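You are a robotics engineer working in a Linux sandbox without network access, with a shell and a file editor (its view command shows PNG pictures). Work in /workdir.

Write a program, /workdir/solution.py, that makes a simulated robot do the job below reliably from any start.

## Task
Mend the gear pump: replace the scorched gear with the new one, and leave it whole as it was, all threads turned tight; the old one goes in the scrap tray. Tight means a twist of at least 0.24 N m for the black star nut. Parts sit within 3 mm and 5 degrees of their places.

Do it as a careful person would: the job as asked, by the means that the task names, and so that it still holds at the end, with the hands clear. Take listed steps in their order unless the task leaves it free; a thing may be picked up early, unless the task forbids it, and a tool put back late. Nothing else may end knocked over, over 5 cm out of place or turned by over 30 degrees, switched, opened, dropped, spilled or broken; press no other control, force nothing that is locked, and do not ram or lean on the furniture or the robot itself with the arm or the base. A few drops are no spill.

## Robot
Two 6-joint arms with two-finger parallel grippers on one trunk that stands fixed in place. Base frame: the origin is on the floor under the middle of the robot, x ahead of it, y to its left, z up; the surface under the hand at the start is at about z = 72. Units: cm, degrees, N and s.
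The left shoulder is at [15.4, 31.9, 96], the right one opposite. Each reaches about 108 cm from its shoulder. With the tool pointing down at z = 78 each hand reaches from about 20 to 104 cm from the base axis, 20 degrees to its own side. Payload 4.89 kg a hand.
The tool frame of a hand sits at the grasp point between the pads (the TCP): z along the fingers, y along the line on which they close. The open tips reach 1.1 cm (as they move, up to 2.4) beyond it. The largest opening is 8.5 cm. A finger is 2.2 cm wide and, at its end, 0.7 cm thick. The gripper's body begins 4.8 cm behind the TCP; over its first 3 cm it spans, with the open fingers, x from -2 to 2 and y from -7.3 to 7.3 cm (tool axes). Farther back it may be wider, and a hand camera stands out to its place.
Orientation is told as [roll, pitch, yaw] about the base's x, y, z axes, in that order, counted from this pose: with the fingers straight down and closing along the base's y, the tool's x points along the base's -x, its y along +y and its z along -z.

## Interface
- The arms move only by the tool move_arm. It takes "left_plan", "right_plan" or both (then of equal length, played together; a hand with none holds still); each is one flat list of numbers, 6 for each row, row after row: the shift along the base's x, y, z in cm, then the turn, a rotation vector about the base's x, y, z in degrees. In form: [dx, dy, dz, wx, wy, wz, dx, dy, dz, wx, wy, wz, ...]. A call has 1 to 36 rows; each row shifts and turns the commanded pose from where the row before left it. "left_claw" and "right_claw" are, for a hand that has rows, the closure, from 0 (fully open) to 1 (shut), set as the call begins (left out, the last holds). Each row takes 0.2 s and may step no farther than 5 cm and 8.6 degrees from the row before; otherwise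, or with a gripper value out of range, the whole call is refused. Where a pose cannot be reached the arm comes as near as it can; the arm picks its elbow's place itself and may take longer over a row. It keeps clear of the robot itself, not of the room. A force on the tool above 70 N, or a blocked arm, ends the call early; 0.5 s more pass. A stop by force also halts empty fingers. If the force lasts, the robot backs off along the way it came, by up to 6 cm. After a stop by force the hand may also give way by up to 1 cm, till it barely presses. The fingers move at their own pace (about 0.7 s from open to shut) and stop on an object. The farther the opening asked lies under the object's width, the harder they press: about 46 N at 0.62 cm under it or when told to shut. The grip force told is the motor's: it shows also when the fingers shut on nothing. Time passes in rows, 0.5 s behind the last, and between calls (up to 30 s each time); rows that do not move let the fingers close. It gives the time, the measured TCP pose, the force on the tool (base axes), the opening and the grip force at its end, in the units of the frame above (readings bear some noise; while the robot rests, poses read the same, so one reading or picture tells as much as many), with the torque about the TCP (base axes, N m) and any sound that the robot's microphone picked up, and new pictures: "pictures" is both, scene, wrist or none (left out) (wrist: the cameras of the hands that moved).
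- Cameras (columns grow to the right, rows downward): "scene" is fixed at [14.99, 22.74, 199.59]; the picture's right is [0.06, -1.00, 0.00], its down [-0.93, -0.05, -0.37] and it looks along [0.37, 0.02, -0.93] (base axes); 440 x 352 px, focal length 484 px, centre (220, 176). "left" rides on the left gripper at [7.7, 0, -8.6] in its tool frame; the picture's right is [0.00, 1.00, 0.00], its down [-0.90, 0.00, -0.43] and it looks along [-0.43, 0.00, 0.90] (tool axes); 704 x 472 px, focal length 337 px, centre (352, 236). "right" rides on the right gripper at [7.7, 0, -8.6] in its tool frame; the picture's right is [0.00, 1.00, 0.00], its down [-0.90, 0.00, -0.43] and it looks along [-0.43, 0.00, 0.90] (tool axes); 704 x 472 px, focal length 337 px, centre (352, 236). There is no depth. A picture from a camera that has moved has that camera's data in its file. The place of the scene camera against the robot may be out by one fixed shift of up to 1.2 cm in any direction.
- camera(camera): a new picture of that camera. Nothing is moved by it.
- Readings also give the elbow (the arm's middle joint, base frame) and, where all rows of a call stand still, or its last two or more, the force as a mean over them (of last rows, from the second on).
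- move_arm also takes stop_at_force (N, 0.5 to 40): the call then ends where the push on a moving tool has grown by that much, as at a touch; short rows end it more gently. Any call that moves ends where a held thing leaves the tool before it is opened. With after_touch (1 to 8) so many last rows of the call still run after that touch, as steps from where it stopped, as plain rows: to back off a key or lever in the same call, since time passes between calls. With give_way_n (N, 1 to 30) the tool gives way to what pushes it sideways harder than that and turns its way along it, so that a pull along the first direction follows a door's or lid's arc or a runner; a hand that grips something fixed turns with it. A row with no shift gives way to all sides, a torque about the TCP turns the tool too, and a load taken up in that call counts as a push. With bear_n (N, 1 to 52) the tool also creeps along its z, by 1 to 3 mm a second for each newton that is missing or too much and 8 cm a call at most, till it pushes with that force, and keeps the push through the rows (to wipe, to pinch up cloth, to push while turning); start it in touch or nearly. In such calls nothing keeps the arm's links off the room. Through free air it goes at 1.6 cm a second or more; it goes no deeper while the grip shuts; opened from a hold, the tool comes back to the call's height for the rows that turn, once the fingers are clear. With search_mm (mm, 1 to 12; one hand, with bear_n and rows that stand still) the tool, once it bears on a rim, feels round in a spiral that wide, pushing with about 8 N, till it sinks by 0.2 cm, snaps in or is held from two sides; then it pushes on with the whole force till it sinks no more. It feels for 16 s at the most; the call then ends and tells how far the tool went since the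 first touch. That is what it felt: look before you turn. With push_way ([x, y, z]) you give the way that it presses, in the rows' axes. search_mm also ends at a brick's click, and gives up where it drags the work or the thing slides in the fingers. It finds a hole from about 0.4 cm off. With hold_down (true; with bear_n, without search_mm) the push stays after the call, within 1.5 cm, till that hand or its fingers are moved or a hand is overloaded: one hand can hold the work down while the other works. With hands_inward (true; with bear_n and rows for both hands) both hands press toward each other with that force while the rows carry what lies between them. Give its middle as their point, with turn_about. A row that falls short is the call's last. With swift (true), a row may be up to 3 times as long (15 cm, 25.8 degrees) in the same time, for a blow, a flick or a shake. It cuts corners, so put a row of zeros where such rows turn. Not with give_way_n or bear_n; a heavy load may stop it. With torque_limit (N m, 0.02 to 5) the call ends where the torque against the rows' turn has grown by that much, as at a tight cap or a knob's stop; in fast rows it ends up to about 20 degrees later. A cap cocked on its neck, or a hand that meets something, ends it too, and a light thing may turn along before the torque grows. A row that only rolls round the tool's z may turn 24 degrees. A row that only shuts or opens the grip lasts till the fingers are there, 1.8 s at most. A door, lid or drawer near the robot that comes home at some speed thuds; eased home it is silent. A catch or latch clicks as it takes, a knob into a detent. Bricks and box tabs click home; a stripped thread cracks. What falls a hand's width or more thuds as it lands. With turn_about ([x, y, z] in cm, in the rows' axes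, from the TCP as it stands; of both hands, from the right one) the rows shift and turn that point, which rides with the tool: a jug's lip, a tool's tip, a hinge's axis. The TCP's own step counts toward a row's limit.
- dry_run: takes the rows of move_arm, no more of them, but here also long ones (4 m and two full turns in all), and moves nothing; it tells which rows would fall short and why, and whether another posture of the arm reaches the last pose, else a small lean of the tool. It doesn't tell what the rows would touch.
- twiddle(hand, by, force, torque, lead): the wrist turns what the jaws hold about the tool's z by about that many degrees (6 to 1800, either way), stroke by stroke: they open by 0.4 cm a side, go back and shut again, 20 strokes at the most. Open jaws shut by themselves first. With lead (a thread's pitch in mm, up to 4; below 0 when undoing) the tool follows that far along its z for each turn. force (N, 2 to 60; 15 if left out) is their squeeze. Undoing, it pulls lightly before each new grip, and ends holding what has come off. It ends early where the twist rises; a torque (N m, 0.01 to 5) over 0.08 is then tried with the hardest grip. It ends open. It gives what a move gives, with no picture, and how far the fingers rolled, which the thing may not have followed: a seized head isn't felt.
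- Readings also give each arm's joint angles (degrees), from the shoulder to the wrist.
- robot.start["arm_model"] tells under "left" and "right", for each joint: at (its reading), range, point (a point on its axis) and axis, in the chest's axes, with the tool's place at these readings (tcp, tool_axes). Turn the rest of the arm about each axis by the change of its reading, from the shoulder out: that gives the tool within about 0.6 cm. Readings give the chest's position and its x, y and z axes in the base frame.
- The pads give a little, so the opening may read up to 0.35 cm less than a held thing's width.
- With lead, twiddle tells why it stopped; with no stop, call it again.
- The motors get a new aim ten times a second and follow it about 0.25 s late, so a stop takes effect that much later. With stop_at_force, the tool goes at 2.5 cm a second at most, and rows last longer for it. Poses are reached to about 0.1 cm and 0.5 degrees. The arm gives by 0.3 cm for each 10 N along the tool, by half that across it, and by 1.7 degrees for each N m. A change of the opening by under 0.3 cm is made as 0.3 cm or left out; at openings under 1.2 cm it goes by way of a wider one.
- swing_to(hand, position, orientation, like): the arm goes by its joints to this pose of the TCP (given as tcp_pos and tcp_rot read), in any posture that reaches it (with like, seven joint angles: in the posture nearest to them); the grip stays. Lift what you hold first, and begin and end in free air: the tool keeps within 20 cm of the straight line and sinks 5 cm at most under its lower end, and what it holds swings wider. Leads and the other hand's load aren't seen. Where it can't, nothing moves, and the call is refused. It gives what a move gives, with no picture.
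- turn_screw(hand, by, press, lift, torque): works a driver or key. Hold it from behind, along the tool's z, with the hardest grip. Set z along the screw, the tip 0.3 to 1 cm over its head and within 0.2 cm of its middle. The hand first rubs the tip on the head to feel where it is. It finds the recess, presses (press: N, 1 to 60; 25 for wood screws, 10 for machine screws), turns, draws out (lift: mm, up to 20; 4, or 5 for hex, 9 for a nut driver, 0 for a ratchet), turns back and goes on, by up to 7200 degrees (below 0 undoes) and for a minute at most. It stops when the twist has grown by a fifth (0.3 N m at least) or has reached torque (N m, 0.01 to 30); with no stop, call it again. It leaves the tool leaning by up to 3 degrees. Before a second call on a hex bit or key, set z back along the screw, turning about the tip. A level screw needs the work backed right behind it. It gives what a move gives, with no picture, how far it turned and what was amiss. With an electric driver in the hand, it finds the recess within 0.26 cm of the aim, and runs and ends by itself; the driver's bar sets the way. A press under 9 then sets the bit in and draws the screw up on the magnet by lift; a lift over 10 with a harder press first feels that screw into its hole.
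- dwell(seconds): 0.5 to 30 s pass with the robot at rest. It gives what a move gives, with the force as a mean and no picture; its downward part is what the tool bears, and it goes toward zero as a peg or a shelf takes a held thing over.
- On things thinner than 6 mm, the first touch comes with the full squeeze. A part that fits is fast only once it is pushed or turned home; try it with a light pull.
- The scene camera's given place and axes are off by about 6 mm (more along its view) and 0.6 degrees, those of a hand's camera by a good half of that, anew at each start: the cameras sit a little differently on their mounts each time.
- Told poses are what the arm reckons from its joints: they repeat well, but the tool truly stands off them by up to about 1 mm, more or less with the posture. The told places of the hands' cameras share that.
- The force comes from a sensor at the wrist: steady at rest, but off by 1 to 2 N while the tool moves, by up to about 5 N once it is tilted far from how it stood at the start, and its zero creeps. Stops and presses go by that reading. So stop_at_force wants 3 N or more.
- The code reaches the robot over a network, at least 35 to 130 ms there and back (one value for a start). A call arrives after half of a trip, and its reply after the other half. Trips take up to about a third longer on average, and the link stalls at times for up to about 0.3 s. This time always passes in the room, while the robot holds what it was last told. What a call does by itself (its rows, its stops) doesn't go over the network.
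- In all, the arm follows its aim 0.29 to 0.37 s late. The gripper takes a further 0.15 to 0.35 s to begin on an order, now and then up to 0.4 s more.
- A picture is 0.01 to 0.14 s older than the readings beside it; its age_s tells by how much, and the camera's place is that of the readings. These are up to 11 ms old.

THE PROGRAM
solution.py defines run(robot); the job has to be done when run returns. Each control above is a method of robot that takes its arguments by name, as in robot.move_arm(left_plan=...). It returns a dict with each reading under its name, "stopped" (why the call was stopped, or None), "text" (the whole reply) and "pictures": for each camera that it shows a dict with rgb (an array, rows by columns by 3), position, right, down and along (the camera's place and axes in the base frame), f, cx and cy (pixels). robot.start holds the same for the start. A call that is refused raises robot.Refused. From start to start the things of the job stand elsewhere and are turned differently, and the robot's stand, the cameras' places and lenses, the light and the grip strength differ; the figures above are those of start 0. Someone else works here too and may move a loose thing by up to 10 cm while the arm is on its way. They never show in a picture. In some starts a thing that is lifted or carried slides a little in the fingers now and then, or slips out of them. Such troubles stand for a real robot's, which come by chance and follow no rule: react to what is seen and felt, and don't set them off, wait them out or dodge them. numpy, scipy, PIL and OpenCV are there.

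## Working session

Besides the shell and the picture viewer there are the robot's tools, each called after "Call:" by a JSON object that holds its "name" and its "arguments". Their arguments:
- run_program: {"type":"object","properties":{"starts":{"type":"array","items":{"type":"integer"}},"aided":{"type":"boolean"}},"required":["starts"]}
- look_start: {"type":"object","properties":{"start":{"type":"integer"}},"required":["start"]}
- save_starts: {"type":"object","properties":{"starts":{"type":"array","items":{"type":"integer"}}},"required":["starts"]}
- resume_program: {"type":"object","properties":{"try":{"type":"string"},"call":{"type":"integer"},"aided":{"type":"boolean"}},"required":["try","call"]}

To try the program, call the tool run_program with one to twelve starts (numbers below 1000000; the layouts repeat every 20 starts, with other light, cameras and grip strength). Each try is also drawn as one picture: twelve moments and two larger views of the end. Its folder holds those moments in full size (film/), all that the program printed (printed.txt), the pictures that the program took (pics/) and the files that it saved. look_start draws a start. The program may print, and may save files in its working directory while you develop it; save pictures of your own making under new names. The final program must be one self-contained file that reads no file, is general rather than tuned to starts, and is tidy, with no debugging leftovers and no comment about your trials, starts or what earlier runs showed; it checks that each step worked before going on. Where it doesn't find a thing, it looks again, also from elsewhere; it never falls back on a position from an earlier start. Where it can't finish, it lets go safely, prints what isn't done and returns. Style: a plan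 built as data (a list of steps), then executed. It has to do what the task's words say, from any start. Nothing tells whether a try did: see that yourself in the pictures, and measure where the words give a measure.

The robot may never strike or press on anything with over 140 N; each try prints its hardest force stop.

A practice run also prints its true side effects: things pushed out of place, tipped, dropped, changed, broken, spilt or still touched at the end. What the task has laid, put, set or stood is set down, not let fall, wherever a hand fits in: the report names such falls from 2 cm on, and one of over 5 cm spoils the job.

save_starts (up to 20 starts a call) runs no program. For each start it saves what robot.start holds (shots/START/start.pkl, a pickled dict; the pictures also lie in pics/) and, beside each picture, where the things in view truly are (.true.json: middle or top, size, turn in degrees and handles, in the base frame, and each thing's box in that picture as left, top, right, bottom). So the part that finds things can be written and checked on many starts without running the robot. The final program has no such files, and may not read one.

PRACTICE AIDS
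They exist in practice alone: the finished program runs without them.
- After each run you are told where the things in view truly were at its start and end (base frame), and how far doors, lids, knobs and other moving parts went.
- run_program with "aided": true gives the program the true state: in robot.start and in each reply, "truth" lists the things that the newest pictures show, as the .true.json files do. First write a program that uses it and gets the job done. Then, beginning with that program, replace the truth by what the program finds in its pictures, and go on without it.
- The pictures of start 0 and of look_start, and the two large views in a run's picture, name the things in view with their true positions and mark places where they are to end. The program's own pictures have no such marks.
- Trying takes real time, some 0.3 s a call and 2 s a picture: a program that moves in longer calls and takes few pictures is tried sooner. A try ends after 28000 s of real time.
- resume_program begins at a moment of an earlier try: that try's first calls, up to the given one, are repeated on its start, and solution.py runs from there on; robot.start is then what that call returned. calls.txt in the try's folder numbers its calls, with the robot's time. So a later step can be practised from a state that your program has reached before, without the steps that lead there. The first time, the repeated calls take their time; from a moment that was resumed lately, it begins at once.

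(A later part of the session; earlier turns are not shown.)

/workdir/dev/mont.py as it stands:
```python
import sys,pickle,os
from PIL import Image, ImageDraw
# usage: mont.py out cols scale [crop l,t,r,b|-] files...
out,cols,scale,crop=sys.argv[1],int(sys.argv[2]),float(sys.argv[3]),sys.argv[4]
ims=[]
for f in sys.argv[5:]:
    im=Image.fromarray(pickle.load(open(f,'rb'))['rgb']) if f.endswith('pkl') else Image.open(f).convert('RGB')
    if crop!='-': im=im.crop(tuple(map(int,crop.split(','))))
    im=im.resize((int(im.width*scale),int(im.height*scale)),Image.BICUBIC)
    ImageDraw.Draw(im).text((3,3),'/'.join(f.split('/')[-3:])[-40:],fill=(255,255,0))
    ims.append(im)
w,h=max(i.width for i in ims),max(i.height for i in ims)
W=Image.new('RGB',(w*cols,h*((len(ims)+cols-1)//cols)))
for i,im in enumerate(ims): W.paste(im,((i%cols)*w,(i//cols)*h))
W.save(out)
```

Call:
{"name": "run_program", "arguments": {"starts": [1,2,3,4,16,8], "aided": true}}

```text
start 1: the program ran to its end; ended at 664 s after 352 calls; force stops 0; side effects: none; picture: runs/013_start1/film.png
truly, at the start (base frame, cm): new gear middle [55.9, 0.5, 75.5], turned -51.0 degrees; bronze wear plate middle [49.5, 20.0, 78.6], turned -90.0 degrees; gear pump cover middle [49.5, 20.0, 80.3], turned -90.0 degrees; black star nut middle [49.5, 24.7, 82.3], turned -90.0 degrees; black star nut middle [49.5, 15.3, 82.3], turned -90.0 degrees; scrap top [60.0, 42.0, 72.4], turned -90.0 degrees; wooden gear holder middle [55.9, 0.5, 72.9], turned -51.0 degrees; scrap tray middle [60.0, 42.0, 73.5], turned -90.0 degrees; thin blue hose middle [59.9, -22.7, 72.4]; thin blue hose middle [49.2, -22.7, 72.4]; gear pump leaflet middle [78.2, 27.2, 85.3], turned -89.0 degrees
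truly, at the end (base frame, cm): bronze wear plate middle [49.4, 20.0, 78.6], turned -90.0 degrees; gear pump cover middle [49.4, 20.0, 80.3], turned -90.0 degrees; black star nut middle [49.5, 24.7, 82.3], turned -21.0 degrees; black star nut middle [49.5, 15.3, 82.4], turned -153.0 degrees; scorched gear middle [59.9, 42.0, 74.9], turned -72.0 degrees; scrap top [60.0, 42.0, 72.4], turned -90.0 degrees; wooden gear holder middle [55.9, 0.5, 72.9], turned -51.0 degrees; scrap tray middle [60.0, 42.0, 73.5], turned -90.0 degrees; gear pump leaflet middle [78.2, 27.2, 85.3], turned -89.0 degrees; blue hose coupler middle [40.8, -33.2, 72.8], turned -146.0 degrees; blue hose coupler middle [36.2, -33.2, 72.8], turned -127.0 degrees; blue hose coupler middle [46.9, -33.2, 72.8], turned -127.0 degrees; blue hose coupler middle [51.5, -33.2, 72.8], turned -146.0 degrees; blue hose coupler middle [57.6, -33.2, 72.8], turned -127.0 degrees; thin blue hose middle [38.5, -22.7, 72.4]
ut [-0.07  0.02  1.48] yaw -173.0 tilt 0
[screw] t=613.7 p=[49.54 24.74 83.97] r=[   0.2    0.  -145. ] F=[-1.7  0.5  1.6] Tz=-0.02 g=3.23/42.5 HELD nut [-0.06  0.    1.57] yaw -116.0 tilt 0 stopped in row 32 (left hand): the torque grew by the amount asked; the commanded pose is now the measured one
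[gap] t=615.2 p=[49.54 24.74 83.97] r=[   0.2    0.  -144.5] F=[-1.9 -0.8  0.8] Tz=0.0 g=4.4/0.1 HELD nut [-0.06  0.    1.57] yaw -115.0 tilt 0
[go] t=622.0 p=[49.55 24.75 83.99] r=[ 0.  -0.2 70.6] F=[-0.8 -0.1  0.6] Tz=0.01 g=4.4/0.0 HELD nut [0.07 0.03 1.59] yaw -115.0 tilt 0
[gap] t=623.5 p=[49.52 24.76 84.  ] r=[ 0.1 -0.2 70.6] F=[-0.7 -0.3  0.2] Tz=-0.01 g=3.23/42.9 HELD nut [ 0.07 -0.    1.6 ] yaw -115.0 tilt 0
[TIGHT] t=631.4 p=[49.56 24.66 83.99] r=[  0.1  -0.2 -37.7] F=[-0.7 -3.5  1.2] Tz=0.04 g=3.23/43.3 HELD nut [ 0.08 -0.01  1.69] yaw 137.0 tilt 0
[gap] t=633.4 p=[49.56 24.66 83.99] r=[  0.1  -0.2 -37.7] F=[-0.2  0.3  1.3] Tz=0.0 g=4.4/0.1 HELD nut [ 0.08 -0.01  1.69] yaw 137.0 tilt 0
[go] t=637.3 p=[49.59 24.74 83.98] r=[ 0.   0.1 70.3] F=[-1.3 -0.4  0.2] Tz=-0.01 g=4.4/0.1 HELD nut [0.07 0.07 1.68] yaw 137.0 tilt 0
[gap] t=639.2 p=[49.54 24.76 84.  ] r=[ 0.1  0.1 70.3] F=[-3.2  0.3  0.7] Tz=-0.01 g=3.28/43.1 HELD nut [0.07 0.01 1.7 ] yaw 137.0 tilt 0
[TIGHT] t=647.2 p=[49.57 24.68 83.96] r=[ -0.1  -0.1 -37.6] F=[-1.4 -0.9  0.3] Tz=0.08 g=3.28/43.0 HELD nut [ 0.07 -0.02  1.66] yaw 29.0 tilt 0
[gap] t=648.5 p=[49.57 24.77 83.96] r=[ -0.1  -0.1 -37.6] F=[-0.4 -0.2  0.3] Tz=0.01 g=4.44/0.0 HELD nut [ 0.02 -0.1   1.66] yaw 29.0 tilt 0
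[go] t=652.4 p=[49.58 24.74 83.97] r=[ 0.   0.2 69.7] F=[-0.3 -0.3 -0.3] Tz=0.02 g=4.44/0.0 HELD nut [0.06 0.06 1.67] yaw 29.0 tilt 0
[gap] t=653.7 p=[49.54 24.76 83.98] r=[ 0.   0.2 69.7] F=[-3.   0.6  0. ] Tz=0.01 g=3.28/43.1 HELD nut [0.06 0.02 1.68] yaw 29.0 tilt 0
[TIGHT] t=658.2 p=[49.58 24.72 83.96] r=[-0.1  0.3 18.4] F=[-1.3  0.5  0.5] Tz=-0.15 g=3.28/43.0 HELD nut [0.07 0.01 1.66] yaw -21.0 tilt 0 stopped in row 18 (left hand): the torque grew by the amount asked; the commanded pose is now the measured one
[gap] t=659.7 p=[49.58 24.72 83.96] r=[-0.1  0.3 19. ] F=[-0.9  0.3  0.5] Tz=0.01 g=4.63/0.1 HELD nut [0.07 0.01 1.66] yaw -21.0 tilt 0
[go] t=661.0 p=[49.59 24.73 88.96] r=[-0.1  0.3 19. ] F=[-0.6  0.4 -0.3] Tz=0.0 g=4.63/0.0 
[go] t=662.5 p=[49.61 24.73 88.98] r=[-0.1  0.2  0.8] F=[-1.1 -0.5  0.3] Tz=0.01 g=4.63/0.1 
[go] t=664.1 p=[45.53 19.97 96.03] r=[ 0.  -0.1  0.8] F=[-0.3  0.2 -0.3] Tz=0.0 g=4.63/0.0

start 2: the program ran to its end; ended at 327 s after 192 calls; force stops 0; side effects: none; picture: runs/013_start2/film.png
truly, at the start (base frame, cm): new gear middle [56.9, -0.4, 75.5], turned -121.0 degrees; bronze wear plate middle [54.5, 20.0, 78.6], turned -90.0 degrees; gear pump cover middle [54.5, 20.0, 80.3], turned -90.0 degrees; black star nut middle [54.5, 24.7, 82.3], turned -90.0 degrees; black star nut middle [54.5, 15.3, 82.3], turned -90.0 degrees; scrap top [65.0, 42.0, 72.4], turned -90.0 degrees; wooden gear holder middle [56.9, -0.4, 72.9], turned -121.0 degrees; scrap tray middle [65.0, 42.0, 73.5], turned -90.0 degrees; thin blue hose middle [54.2, -22.7, 72.4]; thin blue hose middle [64.9, -22.7, 72.4]; thin blue hose middle [43.5, -22.7, 72.4]
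truly, at the end (base frame, cm): steel drive gear middle [54.5, 21.6, 78.3], turned -91.0 degrees; new gear middle [54.2, 18.7, 79.0], turned -110.0 degrees; bronze wear plate middle [40.9, 27.5, 72.4], turned -90.0 degrees; gear pump cover middle [41.0, 12.5, 73.3], turned -90.0 degrees; black star nut middle [52.6, 33.9, 73.0], turned -167.0 degrees; black star nut middle [52.5, 41.0, 73.0], turned -157.0 degrees; scorched gear middle [65.0, 42.0, 74.9], turned -72.0 degrees; scrap top [65.0, 42.0, 72.4], turned -90.0 degrees; wooden gear holder middle [56.9, -0.4, 72.9], turned -121.0 degrees; scrap tray middle [65.0, 42.0, 73.5], turned -90.0 degrees; gear pump leaflet middle [85.4, 25.8, 85.3], turned -91.0 degrees; blue hose coupler middle [41.2, -33.2, 72.8], turned -127.0 degrees; blue hose coupler middle [45.8, -33.2, 72.8], turned -146.0 degrees; blue hose coupler middle [51.9, -33.2, 72.8], turned -127.0 degrees; blue hose coupler middle [56.5, -33.2, 72.8], turned -146.0 degrees; thin blue hose middle [43.5, -22.7, 72.4]
1  0.2] Tz=-0.01 g=3.56/0.0 
[go] t=302.7 p=[56.93 -0.4  87.99] r=[  0.   -0.3 -90.3] F=[-0.2  0.   0.5] Tz=-0.01 g=3.56/0.1 
[go] t=303.8 p=[56.91 -0.42 86.2 ] r=[  0.   -0.3 -90.3] F=[ 0.  -0.4  0.9] Tz=-0.01 g=3.56/0.1 
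[go] t=305.2 p=[56.93 -0.41 81.19] r=[  0.   -0.3 -90.3] F=[ 0.2 -0.1  0.9] Tz=0.0 g=3.56/0.1 
[go] t=307.5 p=[56.9  -0.41 78.18] r=[  0.   -0.3 -90.3] F=[ 0.  -0.4  0.5] Tz=0.02 g=3.56/0.0 
[gap] t=309.1 p=[56.9  -0.41 78.18] r=[  0.   -0.3 -90.3] F=[ 0.1 -0.2  0.9] Tz=0.02 g=1.2/39.5 HELD new gear [ 0.02 -0.    2.68] yaw -120.0 tilt 0
[go] t=310.8 p=[56.88 -0.39 80.15] r=[  0.   -0.3 -90.3] F=[ 0.1 -0.1 -0.5] Tz=-0.02 g=1.2/40.2 HELD new gear [0.   0.02 2.75] yaw -120.0 tilt 0
[go] t=312.5 p=[56.89 -0.4  87.43] r=[  0.   -0.3 -90.3] F=[-0.1 -0.3 -0.4] Tz=-0.01 g=1.2/39.8 HELD new gear [0.01 0.01 2.63] yaw -120.0 tilt 0
[go] t=314.9 p=[54.53 18.35 87.42] r=[  0.2  -0.1 -77.3] F=[ 0.4 -0.4  0.1] Tz=0.0 g=1.2/39.8 HELD new gear [-0.04 -0.05  2.62] yaw -107.0 tilt 5
[go] t=316.1 p=[54.51 18.35 84.2 ] r=[  0.2  -0.1 -77.3] F=[ 0.1 -0.1  0.2] Tz=0.0 g=1.2/40.2 HELD new gear [-0.16  0.05  2.7 ] yaw -107.0 tilt 5
[go] t=317.0 p=[54.54 18.35 83.94] r=[  0.2  -0.1 -77.3] F=[ 0.2 -0.4  0.3] Tz=0.01 g=1.2/40.1 HELD new gear [-0.15  0.02  2.64] yaw -107.0 tilt 5
[go] t=318.0 p=[54.47 18.32 84.26] r=[ -0.2  -0.2 -76.9] F=[-0.3  0.   0.3] Tz=0.0 g=1.2/40.4 HELD new gear [-0.11  0.01  2.66] yaw -107.0 tilt 5
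[go] t=318.9 p=[54.53 18.34 84.02] r=[ -0.2  -0.1 -76.9] F=[ 0.   0.2 -0.1] Tz=-0.01 g=1.2/40.1 HELD new gear [-0.12 -0.05  2.62] yaw -107.0 tilt 5
[FIT] t=321.8 p=[54.52 18.36 82.46] r=[ -0.2  -0.2 -76.9] F=[ 0.  -0.3  0.7] Tz=0.01 g=1.2/39.8 HELD new gear [-0.14 -0.05  2.66] yaw -107.0 tilt 5 stopped in row 11 (left hand): the force on the tool changed by as much as was asked; the commanded pose now lies on the row's line, as far along as the tool got
LOST fit new gear
[go] t=326.9 p=[50.51 18.33 97.91] r=[ 0.1  0.  -0.2] F=[ 0.4 -0.8  0.3] Tz=-0.01 g=8.51/0.0 
    steel drive gear [54.5, 21.6, 78.3] -91.0 0
    new gear [54.2, 18.7, 79.0] -110.0 35
    bronze wear plate [40.9, 27.5, 72.4] -90.0 0
    gear pump cover [41.0, 12.5, 73.3] -90.0 0
    black star nut [52.6, 33.9, 73.0] -167.0 0
    black star nut [52.5, 41.0, 73.0] -157.0 0
    scorched gear [65.0, 42.0, 74.9] -72.0 0
    scrap None -90.0 None
    wooden gear holder [56.9, -0.4, 72.9] -121.0 0
    scrap tray [65.0, 42.0, 73.5] -90.0 0
    gear pump leaflet [85.4, 25.8, 85.3] -91.0 0

start 3: the program ran to its end; ended at 666 s after 351 calls; force stops 0; side effects: none; picture: runs/013_start3/film.png
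truly, at the start (base frame, cm): new gear middle [67.4, 2.0, 75.5], turned -90.0 degrees; bronze wear plate middle [59.5, 25.0, 78.6], turned -90.0 degrees; gear pump cover middle [59.5, 25.0, 80.3], turned -90.0 degrees; black star nut middle [59.5, 29.7, 82.3], turned -90.0 degrees; black star nut middle [59.5, 20.3, 82.3], turned -90.0 degrees; scrap top [70.0, 47.0, 72.4], turned -90.0 degrees; wooden gear holder middle [67.4, 2.0, 72.9], turned -90.0 degrees; thin blue hose middle [59.2, -17.7, 72.4]; thin blue hose middle [48.5, -17.7, 72.4]; thin blue hose middle [69.9, -17.7, 72.4]; scrap tray middle [70.0, 47.0, 73.5], turned -90.0 degrees; gear pump leaflet middle [87.9, 22.2, 85.3], turned -92.0 degrees; blue hose coupler middle [56.9, -28.2, 72.8], turned -127.0 degrees; blue hose coupler middle [50.8, -28.2, 72.8], turned -146.0 degrees; blue hose coupler middle [61.5, -28.2, 72.8], turned -146.0 degrees
truly, at the end (base frame, cm): bronze wear plate middle [59.5, 24.9, 78.6], turned -90.0 degrees; gear pump cover middle [59.4, 25.0, 80.3], turned -90.0 degrees; black star nut middle [59.5, 29.7, 82.3], turned 111.0 degrees; black star nut middle [59.5, 20.3, 82.3], turned 113.0 degrees; scorched gear middle [70.0, 46.9, 74.9], turned -72.0 degrees; scrap top [70.0, 47.0, 72.4], turned -90.0 degrees; wooden gear holder middle [67.4, 2.0, 72.9], turned -90.0 degrees; scrap tray middle [70.0, 47.0, 73.5], turned -90.0 degrees; gear pump leaflet middle [87.9, 22.2, 85.3], turned -92.0 degrees; blue hose coupler middle [46.2, -28.2, 72.8], turned -127.0 degrees; blue hose coupler middle [50.8, -28.2, 72.8], turned -146.0 degrees; blue hose coupler middle [56.9, -28.2, 72.8], turned -127.0 degrees
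39] yaw -170.0 tilt 0
[gap] t=610.6 p=[59.48 29.7  83.98] r=[  0.3   0.  161.1] F=[-0.7  0.4  2.2] Tz=0.01 g=3.24/42.1 HELD nut [ 0.02 -0.01  1.48] yaw -170.0 tilt 0
[screw] t=614.0 p=[59.57 29.75 83.98] r=[-0.4 -0.1 37.1] F=[ 0.5  0.7 -0.7] Tz=-0.02 g=3.24/41.4 HELD nut [0.09 0.01 1.58] yaw 65.0 tilt 0 stopped in row 15 (left hand): the torque grew by the amount asked; the commanded pose is now the measured one
[gap] t=615.4 p=[59.57 29.74 83.97] r=[ 0.1 -0.1 37.5] F=[-0.5  0.2 -0.4] Tz=-0.01 g=4.41/0.1 HELD nut [0.08 0.01 1.57] yaw 65.0 tilt 0
[go] t=617.3 p=[59.56 29.74 83.96] r=[ 0.4  0.  70.7] F=[-0.6  0.1 -0.5] Tz=0.0 g=4.41/0.0 HELD nut [0.06 0.03 1.56] yaw 65.0 tilt 0
[gap] t=618.6 p=[59.54 29.75 83.96] r=[ 0.4  0.  70.7] F=[-2.1  0.8 -0.1] Tz=-0.01 g=3.24/41.6 HELD nut [0.06 0.01 1.56] yaw 65.0 tilt 0
[TIGHT] t=627.8 p=[59.59 29.62 83.97] r=[ -0.1  -0.4 -37. ] F=[ 2.  -2.7 -0.7] Tz=0.18 g=3.24/41.7 HELD nut [0.13 0.01 1.57] yaw -39.0 tilt 0
[gap] t=629.6 p=[59.59 29.62 83.97] r=[ -0.1  -0.4 -37. ] F=[-0.7  0.  -0.5] Tz=-0.01 g=4.41/0.0 HELD nut [0.13 0.01 1.57] yaw -39.0 tilt 0
[go] t=633.5 p=[59.55 29.72 83.95] r=[ 0.5  0.3 69.6] F=[-0.8  0.  -0.5] Tz=0.0 g=4.41/0.0 HELD nut [0.03 0.03 1.55] yaw -39.0 tilt 0
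[gap] t=635.7 p=[59.54 29.72 83.96] r=[ 0.4  0.3 69.6] F=[-0.7  0.  -0.1] Tz=0.0 g=3.24/42.1 HELD nut [0.02 0.02 1.56] yaw -39.0 tilt 0
[TIGHT] t=644.4 p=[59.6  29.62 83.98] r=[  0.   0. -38.] F=[ 1.9 -2.9 -0.8] Tz=0.21 g=3.24/41.7 HELD nut [0.13 0.   1.58] yaw -143.0 tilt 0
[gap] t=646.4 p=[59.6  29.62 83.98] r=[  0.   -0.1 -38. ] F=[-0.2  0.3 -0.7] Tz=0.0 g=4.41/0.0 HELD nut [0.13 0.   1.58] yaw -143.0 tilt 0
[go] t=648.3 p=[59.54 29.76 83.96] r=[ 0.5  0.7 69.7] F=[-0.3  0.1 -0.6] Tz=-0.01 g=4.41/0.0 HELD nut [0.05 0.   1.56] yaw -143.0 tilt 0
[gap] t=650.5 p=[59.55 29.75 83.97] r=[ 0.5  0.7 69.7] F=[-0.5  0.2 -0.4] Tz=0.01 g=3.27/41.1 HELD nut [0.05 0.02 1.57] yaw -143.0 tilt 0
[TIGHT] t=659.2 p=[59.59 29.66 83.98] r=[  0.1   0.  -38.3] F=[-1.7 -3.3 -0.4] Tz=0.16 g=3.24/40.3 HELD nut [ 0.1  -0.03  1.68] yaw 111.0 tilt 0
[gap] t=660.6 p=[59.61 29.75 84.02] r=[  0.5   0.4 -38.3] F=[-0.7  0.2 -0.1] Tz=0.01 g=4.59/0.0 HELD nut [ 0.04 -0.12  1.72] yaw 111.0 tilt 0
[go] t=661.9 p=[59.57 29.74 88.93] r=[  0.5   0.3 -38.3] F=[-0.5  0.3 -0.9] Tz=-0.02 g=4.59/0.0 
[go] t=664.0 p=[59.57 29.74 88.92] r=[ 0.5  0.4 -0.2] F=[-0.7  0.3 -0.8] Tz=-0.02 g=4.59/0.0 
[go] t=665.7 p=[55.48 25.09 95.99] r=[ 0.6  0.3 -0.3] F=[-0.4  0.6 -0.7] Tz=-0.02 g=4.59/0.1

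start 4: the program ran to its end; ended at 330 s after 192 calls; force stops 0; side effects: none; picture: runs/013_start4/film.png
truly, at the start (base frame, cm): new gear middle [38.9, 0.8, 75.5], turned -91.0 degrees; bronze wear plate middle [39.5, 15.0, 78.6], turned -90.0 degrees; gear pump cover middle [39.5, 15.0, 80.3], turned -90.0 degrees; black star nut middle [39.5, 19.7, 82.3], turned -90.0 degrees; black star nut middle [39.5, 10.3, 82.3], turned -90.0 degrees; scrap top [50.0, 37.0, 72.4], turned -90.0 degrees; gear pump leaflet middle [69.2, 11.6, 85.3], turned -96.0 degrees; wooden gear holder middle [38.9, 0.8, 72.9], turned -91.0 degrees; scrap tray middle [50.0, 37.0, 73.5], turned -90.0 degrees; thin blue hose middle [49.9, -27.7, 72.4]
truly, at the end (base frame, cm): steel drive gear middle [39.5, 16.6, 78.3], turned -90.0 degrees; new gear middle [39.6, 13.8, 79.1], turned -111.0 degrees; bronze wear plate middle [25.9, 22.6, 72.4], turned -89.0 degrees; gear pump cover middle [26.0, 7.5, 73.3], turned -90.0 degrees; black star nut middle [37.6, 29.0, 73.0], turned -155.0 degrees; black star nut middle [37.5, 36.0, 73.0], turned -149.0 degrees; scorched gear middle [50.0, 37.0, 74.9], turned -72.0 degrees; scrap top [50.0, 37.0, 72.4], turned -90.0 degrees; wooden gear holder middle [38.9, 0.8, 72.9], turned -91.0 degrees; scrap tray middle [50.0, 37.0, 73.5], turned -90.0 degrees; gear pump leaflet middle [69.2, 11.6, 85.3], turned -96.0 degrees; blue hose coupler middle [41.5, -38.2, 72.8], turned -146.0 degrees; blue hose coupler middle [36.9, -38.2, 72.8], turned -127.0 degrees; blue hose coupler middle [47.6, -38.2, 72.8], turned -127.0 degrees; blue hose coupler middle [30.8, -38.2, 72.8], turned -146.0 degrees; blue hose coupler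 middle [52.2, -38.2, 72.8], turned -146.0 degrees
.1 0.3 0.5] Tz=-0.01 g=3.56/0.1 
[go] t=304.3 p=[38.8   0.81 87.97] r=[  0.   0. -90.] F=[0.2 0.3 0.5] Tz=-0.01 g=3.56/0.1 
[go] t=305.4 p=[38.9   0.81 86.22] r=[  0.   -0.1 -90. ] F=[-0.5  0.5  0.4] Tz=0.0 g=3.56/0.1 
[go] t=306.9 p=[38.87  0.81 81.14] r=[  0.   0. -90.] F=[-0.3  0.3  0.3] Tz=0.0 g=3.56/0.0 
[go] t=309.2 p=[38.9   0.78 78.18] r=[  0.   -0.1 -90. ] F=[-0.1  0.   0.3] Tz=0.0 g=3.56/0.1 
[gap] t=310.8 p=[38.89  0.79 78.18] r=[  0.   -0.1 -90. ] F=[0.1 0.1 0.4] Tz=0.01 g=1.2/42.1 HELD new gear [0.01 0.01 2.68] yaw -91.0 tilt 0
[go] t=312.5 p=[38.86  0.81 80.15] r=[  0.1  -0.1 -90. ] F=[-0.3 -0.2 -0.8] Tz=0.0 g=1.2/42.0 HELD new gear [-0.01  0.04  2.65] yaw -91.0 tilt 0
[go] t=314.3 p=[38.87  0.78 87.46] r=[  0.   -0.1 -90. ] F=[-0.2  0.3 -0.6] Tz=-0.01 g=1.2/41.8 HELD new gear [0.02 0.03 2.66] yaw -91.0 tilt 0
[go] t=316.3 p=[39.46 13.33 87.45] r=[  -0.1   -0.2 -107. ] F=[ 0.2 -0.5 -0.3] Tz=0.0 g=1.2/41.7 HELD new gear [-0.23  0.01  2.65] yaw -113.0 tilt 13
[go] t=317.5 p=[39.41 13.57 84.25] r=[  -0.1   -0.3 -107. ] F=[ 0.3  0.3 -0.1] Tz=-0.01 g=1.2/41.9 HELD new gear [-0.15  0.04  2.65] yaw -113.0 tilt 13
[go] t=318.4 p=[39.45 13.59 83.94] r=[  -0.1   -0.3 -107. ] F=[-0.6  0.3  0. ] Tz=0.0 g=1.2/41.6 HELD new gear [-0.18  0.01  2.64] yaw -113.0 tilt 13
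[go] t=319.5 p=[39.56 13.55 84.29] r=[   0.1    0.3 -107. ] F=[ 0.1  0.2 -0.7] Tz=-0.01 g=1.2/41.5 HELD new gear [-0.17 -0.02  2.59] yaw -113.0 tilt 13
[go] t=320.4 p=[39.58 13.52 83.98] r=[   0.     0.2 -107. ] F=[ 0.2  0.3 -0.1] Tz=0.02 g=1.2/42.2 HELD new gear [-0.24 -0.01  2.68] yaw -113.0 tilt 13
[FIT] t=323.5 p=[39.53 13.52 82.34] r=[   0.     0.2 -107. ] F=[0.2 0.1 0.5] Tz=0.0 g=1.2/41.5 HELD new gear [-0.13  0.01  2.64] yaw -113.0 tilt 13 stopped in row 12 (left hand): the force on the tool changed by as much as was asked; the commanded pose now lies on the row's line, as far along as the tool got
LOST fit new gear
[go] t=329.4 p=[35.46 13.51 97.95] r=[0.  0.2 0. ] F=[ 0.3  0.4 -0.1] Tz=-0.03 g=8.51/0.1 
    steel drive gear [39.5, 16.6, 78.3] -90.0 0
    new gear [39.6, 13.8, 79.1] -111.0 21
    bronze wear plate [25.9, 22.6, 72.4] -89.0 0
    gear pump cover [26.0, 7.5, 73.3] -90.0 0
    black star nut [37.6, 29.0, 73.0] -155.0 0
    black star nut [37.5, 36.0, 73.0] -149.0 0
    scorched gear [50.0, 37.0, 74.9] -72.0 0
    scrap None -90.0 None
    wooden gear holder [38.9, 0.8, 72.9] -91.0 0
    scrap tray [50.0, 37.0, 73.5] -90.0 0
    gear pump leaflet [69.2, 11.6, 85.3] -96.0 0

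start 16: the program ran to its end; ended at 302 s after 163 calls; force stops 0; side effects: none; picture: runs/013_start16/film.png
truly, at the start (base frame, cm): new gear middle [50.6, 9.2, 75.5], turned -73.0 degrees; bronze wear plate middle [39.5, 30.0, 78.6], turned -90.0 degrees; gear pump cover middle [39.5, 30.0, 80.3], turned -90.0 degrees; black star nut middle [39.5, 34.7, 82.3], turned -90.0 degrees; black star nut middle [39.5, 25.3, 82.3], turned -90.0 degrees; scrap top [50.0, 52.0, 72.4], turned -90.0 degrees; wooden gear holder middle [50.6, 9.2, 72.9], turned -73.0 degrees; scrap tray middle [50.0, 52.0, 73.5], turned -90.0 degrees; thin blue hose middle [49.9, -12.7, 72.4]; gear pump leaflet middle [71.3, 26.7, 85.3], turned -96.0 degrees; thin blue hose middle [39.2, -12.7, 72.4]; thin blue hose middle [28.5, -12.7, 72.4]; blue hose coupler middle [47.6, -23.2, 72.8], turned -127.0 degrees; blue hose coupler middle [41.5, -23.2, 72.8], turned -146.0 degrees; blue hose coupler middle [52.2, -23.2, 72.8], turned -146.0 degrees; blue hose coupler middle [36.9, -23.2, 72.8], turned -127.0 degrees
truly, at the end (base frame, cm): steel drive gear middle [39.5, 31.6, 78.3], turned -90.0 degrees; new gear middle [50.6, 9.2, 75.5], turned -73.0 degrees; bronze wear plate middle [26.3, 37.5, 72.4], turned -90.0 degrees; gear pump cover middle [26.0, 22.5, 73.3], turned -90.0 degrees; black star nut middle [37.6, 44.0, 73.0], turned 177.0 degrees; black star nut middle [37.4, 50.9, 73.0], turned -165.0 degrees; scorched gear middle [39.5, 28.4, 78.3], turned -72.0 degrees; scrap top [50.0, 52.0, 72.4], turned -90.0 degrees; hose chart middle [66.9, -45.0, 85.3], turned -90.0 degrees; blue hose coupler middle [41.5, -23.2, 72.8], turned -146.0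 degrees; blue hose coupler middle [36.9, -23.2, 72.8], turned -127.0 degrees; blue hose coupler middle [47.6, -23.2, 72.8], turned -127.0 degrees; blue hose coupler middle [30.8, -23.2, 72.8], turned -146.0 degrees
68.5 p=[39.55 29.95 87.5 ] r=[  0.1   0.1 -90.1] F=[ 0.5 -0.2 -4.6] Tz=-0.02 g=5.8/42.6 HELD plate [ 0.05 -0.05  1.6 ] yaw -90.0 tilt 0
[go] t=270.8 p=[26.02 37.43 87.48] r=[  0.1   0.1 -90.1] F=[ 1.2 -0.2 -3.9] Tz=-0.01 g=5.8/43.1 HELD plate [ 0.07 -0.02  1.68] yaw -90.0 tilt 0
[go] t=271.9 p=[26.02 37.44 86.55] r=[  0.1   0.1 -90.1] F=[ 0.7  0.  -3.9] Tz=0.0 g=5.8/42.8 HELD plate [ 0.06 -0.02  1.65] yaw -90.0 tilt 0 left hand out of reach, approached as far as the arm can: row 1 (row 1: the arm would meet the robot's body; short by 1.6 cm and 0.0 degrees)
[put] t=274.9 p=[25.99 37.45 86.42] r=[  0.1   0.1 -90.1] F=[ 0.6  0.2 -3.8] Tz=0.01 g=5.8/43.0 HELD plate [0.05 0.01 1.62] yaw -90.0 tilt 0
[gap] t=276.3 p=[25.99 37.45 86.42] r=[  0.1   0.1 -90.1] F=[0.7 0.2 0.6] Tz=-0.01 g=7.48/0.1 HELD plate [ 0.03  0.29 14.02] yaw -90.0 tilt 0 heard: thud
[go] t=277.7 p=[26.02 37.42 93.41] r=[  0.2   0.1 -90.1] F=[0.4 0.3 0.6] Tz=-0.02 g=7.48/0.0 
[go] t=279.2 p=[ 26.02  37.42 100.91] r=[  0.2   0.1 -90.1] F=[ 0.7 -0.1  0.4] Tz=0.0 g=7.48/0.1 
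[go] t=282.6 p=[ 39.51  29.91 100.92] r=[0.3 0.2 0.2] F=[-0.2  0.3  0.3] Tz=-0.01 g=7.48/0.0 
SIDE -1.0 [('steel drive gear', -90.0), ('new gear', -73.0), ('scorched gear', -72.0)]
[go] t=286.1 p=[ 39.5   28.24 100.9 ] r=[  0.1   0.2 -89.9] F=[0.5 0.1 0.4] Tz=0.0 g=3.49/0.0 
[go] t=287.1 p=[ 39.5   28.25 100.9 ] r=[  0.1   0.1 -89.9] F=[0.5 0.2 0.3] Tz=-0.01 g=3.49/0.1 
[go] t=288.6 p=[39.56 28.25 96.94] r=[  0.    0.2 -89.9] F=[0.6 0.  0.8] Tz=0.0 g=3.49/0.0 
[go] t=290.9 p=[39.5  28.27 93.86] r=[  0.    0.2 -89.9] F=[0.  0.1 0.9] Tz=0.0 g=3.49/0.1 
[gap] t=292.4 p=[39.5  28.27 93.85] r=[  0.1   0.1 -89.9] F=[-0.1  0.   0.8] Tz=0.0 g=0.0/34.3 HELD scorched [ 0.1  -0.03 15.55] yaw -72.0 tilt 0
[go] t=294.6 p=[39.46 28.27 96.89] r=[  0.1   0.1 -89.9] F=[0.4 0.3 0.4] Tz=-0.02 g=0.0/34.7 HELD scorched [ 0.1   0.01 18.59] yaw -72.0 tilt 0
[go] t=296.0 p=[ 39.46  28.27 100.38] r=[  0.1   0.1 -89.9] F=[0.2 0.1 0.1] Tz=-0.02 g=0.0/35.1 HELD scorched [ 0.09  0.   22.08] yaw -72.0 tilt 0
LOST scorched
[go] t=301.5 p=[ 35.51  28.29 110.93] r=[0.2 0.  0.3] F=[ 0.5  0.6 -0.1] Tz=-0.03 g=8.48/0.1 
    steel drive gear [39.5, 31.6, 78.3] -90.0 0
    new gear [50.6, 9.2, 75.5] -73.0 0
    bronze wear plate [26.3, 37.5, 72.4] -90.0 0
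    gear pump cover [26.0, 22.5, 73.3] -90.0 0
    black star nut [37.6, 44.0, 73.0] 177.0 0
    black star nut [37.4, 50.9, 73.0] -165.0 0
    scorched gear [39.5, 28.4, 78.3] -72.0 0
    scrap None -90.0 None

start 8: the program ran to its end; ended at 321 s after 192 calls; force stops 0; side effects: none; picture: runs/013_start8/film.png
truly, at the start (base frame, cm): new gear middle [55.4, -10.1, 75.5], turned -114.0 degrees; bronze wear plate middle [54.5, 15.0, 78.6], turned -90.0 degrees; gear pump cover middle [54.5, 15.0, 80.3], turned -90.0 degrees; black star nut middle [54.5, 19.7, 82.3], turned -90.0 degrees; black star nut middle [54.5, 10.3, 82.3], turned -90.0 degrees; scrap top [65.0, 37.0, 72.4], turned -90.0 degrees; wooden gear holder middle [55.4, -10.1, 72.9], turned -114.0 degrees; gear pump leaflet middle [85.1, 11.0, 85.3], turned -80.0 degrees; thin blue hose middle [54.2, -27.7, 72.4]; thin blue hose middle [64.9, -27.7, 72.4]; thin blue hose middle [43.5, -27.7, 72.4]; scrap tray middle [65.0, 37.0, 73.5], turned -90.0 degrees
truly, at the end (base frame, cm): steel drive gear middle [54.5, 16.6, 78.3], turned -91.0 degrees; new gear middle [54.5, 13.8, 79.0], turned -112.0 degrees; bronze wear plate middle [41.0, 22.5, 72.4], turned -90.0 degrees; gear pump cover middle [41.0, 7.5, 73.3], turned -90.0 degrees; black star nut middle [52.6, 29.1, 73.0], turned -158.0 degrees; black star nut middle [52.5, 36.0, 73.0], turned -150.0 degrees; scorched gear middle [65.0, 37.0, 74.9], turned -72.0 degrees; scrap top [65.0, 37.0, 72.4], turned -90.0 degrees; wooden gear holder middle [55.4, -10.1, 72.9], turned -114.0 degrees; scrap tray middle [65.0, 37.0, 73.5], turned -90.0 degrees; gear pump leaflet middle [85.1, 11.0, 85.3], turned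 -80.0 degrees; blue hose coupler middle [41.2, -38.2, 72.8], turned -127.0 degrees; blue hose coupler middle [45.8, -38.2, 72.8], turned -146.0 degrees; blue hose coupler middle [51.9, -38.2, 72.8], turned -127.0 degrees; thin blue hose middle [43.5, -27.7, 72.4]; blue hose coupler middle [56.5, -38.2, 72.8], turned -146.0 degrees
go] t=296.9 p=[ 55.42 -10.11  88.02] r=[  0.    0.  -90.2] F=[-0.2 -0.3 -0.1] Tz=-0.01 g=3.57/0.1 
[go] t=297.9 p=[ 55.41 -10.1   86.21] r=[  0.   -0.1 -90.2] F=[ 0.  -0.7  0.2] Tz=0.0 g=3.57/0.0 
[go] t=299.2 p=[ 55.41 -10.09  81.17] r=[  0.   -0.1 -90.2] F=[-0.2 -0.7 -0.1] Tz=0.0 g=3.57/0.1 
[go] t=301.5 p=[ 55.41 -10.13  78.19] r=[  0.   -0.1 -90.2] F=[ 0.1 -0.8  0.6] Tz=0.01 g=3.57/0.2 
[gap] t=303.2 p=[ 55.41 -10.13  78.19] r=[  0.   -0.1 -90.2] F=[ 0.1 -0.6  0.3] Tz=0.0 g=1.22/39.6 HELD new gear [0.04 0.09 2.69] yaw -114.0 tilt 0
[go] t=304.9 p=[ 55.42 -10.12  80.15] r=[  0.   -0.1 -90.2] F=[ 0.3 -0.7 -1.5] Tz=-0.03 g=1.22/39.5 HELD new gear [0.02 0.08 2.65] yaw -114.0 tilt 0
[go] t=306.5 p=[ 55.36 -10.1   87.44] r=[  0.   -0.1 -90.2] F=[-0.1 -0.6 -1.4] Tz=-0.02 g=1.22/40.1 HELD new gear [0.   0.04 2.64] yaw -117.0 tilt 0
[go] t=309.0 p=[54.49 13.3  87.38] r=[  0.   -0.1 -84.4] F=[ 0.2 -1.3 -0.5] Tz=0.0 g=1.18/39.8 HELD new gear [-0.3  -0.02  2.58] yaw -116.0 tilt 13
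[go] t=310.1 p=[54.49 13.61 84.2 ] r=[  0.   -0.1 -84.4] F=[-0.1 -0.7 -0.4] Tz=0.0 g=1.18/39.6 HELD new gear [-0.21 -0.01  2.6 ] yaw -117.0 tilt 13
[go] t=311.0 p=[54.54 13.62 83.96] r=[  0.   -0.1 -84.4] F=[-0.1 -1.  -0.6] Tz=-0.01 g=1.18/40.6 HELD new gear [-0.22  0.04  2.66] yaw -116.0 tilt 13
[go] t=311.9 p=[54.5  13.63 84.22] r=[  0.   -0.1 -83.9] F=[ 0.  -0.7 -1.2] Tz=-0.01 g=1.18/39.6 HELD new gear [-0.23  0.07  2.62] yaw -116.0 tilt 13
[go] t=312.7 p=[54.5  13.63 84.  ] r=[  0.   -0.1 -83.9] F=[ 0.1 -0.9 -0.7] Tz=0.0 g=1.18/39.5 HELD new gear [-0.23  0.07  2.6 ] yaw -116.0 tilt 13
[FIT] t=315.7 p=[54.42 13.65 82.32] r=[  0.   -0.1 -83.9] F=[ 0.2 -0.4 -0.5] Tz=-0.01 g=1.18/39.4 HELD new gear [-0.25  0.05  2.62] yaw -116.0 tilt 13 stopped in row 12 (left hand): the force on the tool changed by as much as was asked; the commanded pose now lies on the row's line, as far along as the tool got
LOST fit new gear
[go] t=320.9 p=[50.53 13.62 98.06] r=[-0.1  0.2  0.1] F=[ 0.2 -0.4 -1. ] Tz=0.0 g=8.47/0.0 
    steel drive gear [54.5, 16.6, 78.3] -91.0 0
    new gear [54.5, 13.8, 79.0] -112.0 34
    bronze wear plate [41.0, 22.5, 72.4] -90.0 0
    gear pump cover [41.0, 7.5, 73.3] -90.0 0
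    black star nut [52.6, 29.1, 73.0] -158.0 0
    black star nut [52.5, 36.0, 73.0] -150.0 0
    scorched gear [65.0, 37.0, 74.9] -72.0 0
    scrap None -90.0 None
    wooden gear holder [55.4, -10.1, 72.9] -114.0 0
    scrap tray [65.0, 37.0, 73.5] -90.0 0
    gear pump leaflet [85.1, 11.0, 85.3] -80.0 0
```

```bash
cd /workdir
grep -h -E "MOVED|SIDE|heard" runs/013_*/printed.txt | cut -c1-200; for s in 1 3; do grep -E "screw|TIGHT|FIT" runs/013_start$s/printed.txt | grep nut | sed 's/ t=[0-9.]*//; s/stopped in row/STOP/; s/(left hand.*//; s/  */ /g' | cut -c1-150; done
```

```text
SIDE -1.0 [('steel drive gear', -90.0), ('new gear', -51.0), ('scorched gear', -72.0)]
[gap] t=276.3 p=[25.99 37.45 86.42] r=[  0.1   0.1 -90.1] F=[0.7 0.2 0.6] Tz=-0.01 g=7.48/0.1 HELD plate [ 0.03  0.29 14.02] yaw -90.0 tilt 0 heard: thud
SIDE -1.0 [('steel drive gear', -90.0), ('new gear', -73.0), ('scorched gear', -72.0)]
SIDE -1.0 [('steel drive gear', -90.0), ('new gear', -121.0), ('scorched gear', -72.0)]
SIDE -1.0 [('steel drive gear', -90.0), ('new gear', -90.0), ('scorched gear', -72.0)]
SIDE -1.0 [('steel drive gear', -90.0), ('new gear', -91.0), ('scorched gear', -72.0)]
SIDE -1.0 [('steel drive gear', -90.0), ('new gear', -114.0), ('scorched gear', -72.0)]
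[FIT] p=[49.51 15.3 84.85] r=[ 0.2 -0.2 143.8] F=[-0.6 -0.3 1.5] Tz=-0.02 g=3.21/42.7 HELD nut [-0. -0. 1.85] yaw -9.0 tilt 0 STOP 8 
[screw] p=[49.51 15.31 84.72] r=[ 0.2 -0.1 -175.9] F=[-2.1 -0.3 7. ] Tz=0.04 g=3.21/42.7 HELD nut [-0.01 0. 1.82] yaw 31.0 tilt 0
[screw] p=[49.47 15.3 84.43] r=[ -0.1 0.1 -177.1] F=[0.1 0.5 4.7] Tz=0.03 g=3.28/42.9 HELD nut [0.03 0. 1.63] yaw 70.0 tilt 0
[screw] p=[49.48 15.29 84.24] r=[ -0.2 0.1 -177. ] F=[-0.3 0. 3.8] Tz=0.03 g=3.23/43.3 HELD nut [ 0.02 -0. 1.54] yaw 110.0 tilt 0
[screw] p=[49.48 15.31 84.15] r=[ -0.3 0.1 -177. ] F=[-0.2 -0.2 4. ] Tz=0.03 g=3.28/43.0 HELD nut [0.02 0.02 1.55] yaw 150.0 tilt 0
[screw] p=[49.42 15.28 83.96] r=[ -0.3 0.2 -177.1] F=[-3.7 -1.6 4.6] Tz=0.04 g=3.23/42.6 HELD nut [ 0.08 -0.01 1.46] yaw -173.0 tilt 0
[screw] p=[49.41 15.21 83.99] r=[ 0.2 0. 38.1] F=[-2.1 -1.5 2. ] Tz=-0.03 g=3.21/42.2 HELD nut [-0.13 0.01 1.59] yaw 88.0 tilt 0 STOP 13 
[TIGHT] p=[49.4 15.38 83.95] r=[ 0. 0.6 -37.4] F=[-4.5 3.3 1.7] Tz=0.17 g=3.23/42.3 HELD nut [-0.14 -0. 1.55] yaw -14.0 tilt 0
[TIGHT] p=[49.47 15.34 83.95] r=[ 0.1 -0.2 -38.4] F=[-0.9 3.4 1.1] Tz=0.14 g=3.23/42.6 HELD nut [-0.04 -0.02 1.55] yaw -121.0 tilt 0
[TIGHT] p=[49.47 15.27 83.94] r=[ 0.2 -0.8 37.2] F=[-0.8 -1.5 1.1] Tz=-0.08 g=3.28/42.3 HELD nut [-0.02 0. 1.54] yaw -154.0 tilt 0 STOP 13 
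[FIT] p=[49.57 24.69 84.86] r=[ 0.2 0.3 155.4] F=[-0.8 -0.5 1. ] Tz=0.03 g=3.28/42.1 HELD nut [-0.08 0.01 1.86] yaw -12.0 tilt 0 STOP 8 
[screw] p=[49.55 24.7 84.74] r=[ 0.1 0.3 -164.6] F=[-1.4 1.5 6.1] Tz=0.03 g=3.28/42.3 HELD nut [-0.06 -0.02 1.84] yaw 28.0 tilt 0
[screw] p=[49.57 24.72 84.47] r=[ 0.2 0. -164.7] F=[-2.1 3.3 2.8] Tz=0.04 g=3.23/42.1 HELD nut [-0.07 -0.01 1.67] yaw 68.0 tilt 0
[screw] p=[49.53 24.72 84.28] r=[ -0.1 0. -164.8] F=[-1.2 0.3 3.1] Tz=0.04 g=3.28/42.9 HELD nut [-0.03 0.01 1.58] yaw 108.0 tilt 0
[screw] p=[49.59 24.72 84.17] r=[ 0.2 -0.1 -164.9] F=[-0.6 2.8 3.7] Tz=0.05 g=3.23/42.7 HELD nut [-0.09 -0.01 1.57] yaw 148.0 tilt 0
[screw] p=[49.61 24.73 83.98] r=[ 0.2 -0.1 -164.8] F=[-1.8 1.9 4. ] Tz=0.05 g=3.28/43.2 HELD nut [-0.11 -0.01 1.48] yaw -172.0 tilt 0
[screw] p=[49.54 24.74 83.97] r=[ 0.2 0. -145. ] F=[-1.7 0.5 1.6] Tz=-0.02 g=3.23/42.5 HELD nut [-0.06 0. 1.57] yaw -116.0 tilt 0 STOP 32 
[TIGHT] p=[49.56 24.66 83.99] r=[ 0.1 -0.2 -37.7] F=[-0.7 -3.5 1.2] Tz=0.04 g=3.23/43.3 HELD nut [ 0.08 -0.01 1.69] yaw 137.0 tilt 0
[TIGHT] p=[49.57 24.68 83.96] r=[ -0.1 -0.1 -37.6] F=[-1.4 -0.9 0.3] Tz=0.08 g=3.28/43.0 HELD nut [ 0.07 -0.02 1.66] yaw 29.0 tilt 0
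[TIGHT] p=[49.58 24.72 83.96] r=[-0.1 0.3 18.4] F=[-1.3 0.5 0.5] Tz=-0.15 g=3.28/43.0 HELD nut [0.07 0.01 1.66] yaw -21.0 tilt 0 STOP 18 
[FIT] p=[59.53 20.28 84.86] r=[ 0. 0. 151.7] F=[-0.4 -0.2 1.1] Tz=0.02 g=3.27/41.7 HELD nut [-0.04 -0. 1.86] yaw -11.0 tilt 0 STOP 8 
[screw] p=[59.55 20.3 84.76] r=[ 0.1 0. -168.2] F=[-1.5 0.2 5.1] Tz=0.04 g=3.27/41.4 HELD nut [-0.05 -0.01 1.86] yaw 29.0 tilt 0
[screw] p=[59.5 20.29 84.45] r=[ 0.1 0. -169. ] F=[-0.7 0.4 2.7] Tz=0.03 g=3.27/41.8 HELD nut [ 0. -0.01 1.65] yaw 69.0 tilt 0
[screw] p=[59.51 20.31 84.28] r=[ 0.1 0.2 -169.1] F=[-0.8 -0.2 2.8] Tz=0.02 g=3.24/41.6 HELD nut [-0.02 0.01 1.58] yaw 109.0 tilt 0
[screw] p=[59.53 20.32 84.1 ] r=[ 0.1 0. -169.1] F=[-1. -0.3 2. ] Tz=0.04 g=3.27/41.6 HELD nut [-0.03 0.01 1.5 ] yaw 149.0 tilt 0
[screw] p=[59.5 20.29 83.99] r=[ 0.1 0. -169.2] F=[-1. 0.4 2.7] Tz=0.04 g=3.21/42.0 HELD nut [ 0. -0.01 1.49] yaw -170.0 tilt 0
[screw] p=[59.48 20.25 83.96] r=[ 0.3 -0.1 36.1] F=[-0.1 -0.9 0.3] Tz=-0.04 g=3.27/41.8 HELD nut [-0.04 0.02 1.56] yaw 75.0 tilt 0 STOP 14 
[TIGHT] p=[59.49 20.28 83.95] r=[ 0.2 0.4 -37.4] F=[-0.5 -0.7 -0.2] Tz=0.1 g=3.24/41.9 HELD nut [-0.01 0.02 1.55] yaw -33.0 tilt 0
[TIGHT] p=[59.52 20.26 83.95] r=[ 0.2 0.2 -37.8] F=[-0.5 -0.8 -0.2] Tz=0.17 g=3.21/41.7 HELD nut [0.03 0.01 1.55] yaw -141.0 tilt 0
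[TIGHT] p=[59.48 20.3 83.96] r=[ 0. -0.1 -38.2] F=[-0.5 -0.6 -0.1] Tz=0.15 g=3.24/42.1 HELD nut [-0.01 0.01 1.66] yaw 113.0 tilt 0
[FIT] p=[59.51 29.71 84.83] r=[ -0.4 0. 161.3] F=[-0.1 -0.3 0.4] Tz=0.01 g=3.27/41.9 HELD nut [-0.01 0.03 1.83] yaw -9.0 tilt 0 STOP 8 
[screw] p=[59.49 29.68 84.72] r=[ -0.2 0. -158.8] F=[ 2.5 -0.7 4.9] Tz=0.04 g=3.27/41.4 HELD nut [ 0.02 -0.01 1.82] yaw 31.0 tilt 0
[screw] p=[59.43 29.65 84.44] r=[ 0.2 -0.2 -158.7] F=[-2.1 -1.7 2.2] Tz=0.02 g=3.24/41.4 HELD nut [ 0.09 -0.03 1.64] yaw 71.0 tilt 0
[screw] p=[59.41 29.67 84.26] r=[ 0.5 0. -159.3] F=[-1.6 -3.1 -0.5] Tz=0.03 g=3.27/41.8 HELD nut [ 0.09 -0.01 1.56] yaw 110.0 tilt 0
[screw] p=[59.43 29.67 84.13] r=[ 0.5 -0.1 -159.2] F=[-1.9 -1.9 1.9] Tz=0.03 g=3.21/42.5 HELD nut [ 0.08 -0.02 1.53] yaw 150.0 tilt 0
[screw] p=[59.46 29.65 83.98] r=[ 0.4 0. -159.1] F=[-1.9 -2.3 2.4] Tz=0.04 g=3.27/42.3 HELD nut [ 0.06 -0.04 1.48] yaw -169.0 tilt 0
[screw] p=[59.57 29.75 83.98] r=[-0.4 -0.1 37.1] F=[ 0.5 0.7 -0.7] Tz=-0.02 g=3.24/41.4 HELD nut [0.09 0.01 1.58] yaw 65.0 tilt 0 STOP 15 
[TIGHT] p=[59.59 29.62 83.97] r=[ -0.1 -0.4 -37. ] F=[ 2. -2.7 -0.7] Tz=0.18 g=3.24/41.7 HELD nut [0.13 0.01 1.57] yaw -39.0 tilt 0
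[TIGHT] p=[59.6 29.62 83.98] r=[ 0. 0. -38.] F=[ 1.9 -2.9 -0.8] Tz=0.21 g=3.24/41.7 HELD nut [0.13 0. 1.58] yaw -143.0 tilt 0
[TIGHT] p=[59.59 29.66 83.98] r=[ 0.1 0. -38.3] F=[-1.7 -3.3 -0.4] Tz=0.16 g=3.24/40.3 HELD nut [ 0.1 -0.03 1.68] yaw 111.0 tilt 0
```

```bash
cd /workdir
ls runs/013_start1 | tr '\n' ' '; cd runs; python3 ../dev/mont.py ../view/m.png 4 0.8 130,60,600,400 $(for s in 1 3 4 16; do ls 013_start$s/0[2345]_*.pkl; done)
```

```text
01_survey.pkl 02_cal0.pkl 03_cal1.pkl 04_cal2.pkl 05_cal3.pkl 06_cal4.pkl 07_nut0_hover.pkl 08_nut0_around.pkl 09_nut0_lifted.pkl 10_nut0_carried.pkl 11_nut0_put.pkl 12_nut1_hover.pkl 13_nut1_around.pkl 14_nut1_lifted.pkl 15_nut1_carried.pkl 16_nut1_put.pkl 17_cover_hover.pkl 18_cover_around.pkl 19_cover_lifted.pkl 20_cover_carried.pkl 21_cover_put.pkl 22_plate_hover.pkl 23_plate_around.pkl 24_plate_lifted.pkl 25_plate_carried.pkl 26_plate_put.pkl 27_open0.pkl 28_old_hover.pkl 29_old_around.pkl 30_old_lifted.pkl 31_old_carried.pkl 32_old_put.pkl 33_empty.pkl 34_new_hover.pkl 35_new_around.pkl 36_new_lifted.pkl 37_new_carried.pkl 38_new_over.pkl 39_new_done.pkl 40_plate2_hover.pkl 41_plate2_around.pkl 42_plate2_lifted.pkl 43_plate2_carried.pkl 44_plate2_over.pkl 45_plate2_done.pkl 46_cover2_hover.pkl 47_cover2_around.pkl 48_cover2_lifted.pkl 49_cover2_carried.pkl 50_cover2_over.pkl 51_cover2_done.pkl 52_nutb1_hover.pkl 53_nutb1_around.pkl 54_nutb1_lifted.pkl 55_nutb1_carried.pkl 56_nutb1_over.pkl 57_nutb1_done.pkl 58_nutb0_hover.pkl 59_nutb0_around.pkl 60_nutb0_lifted.pkl 61_nutb0_carried.pkl 62_nutb0_over.pkl 63_nutb0_done.pkl 64_end.pkl calls.txt film film.png pics printed.txt solution.py 
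```

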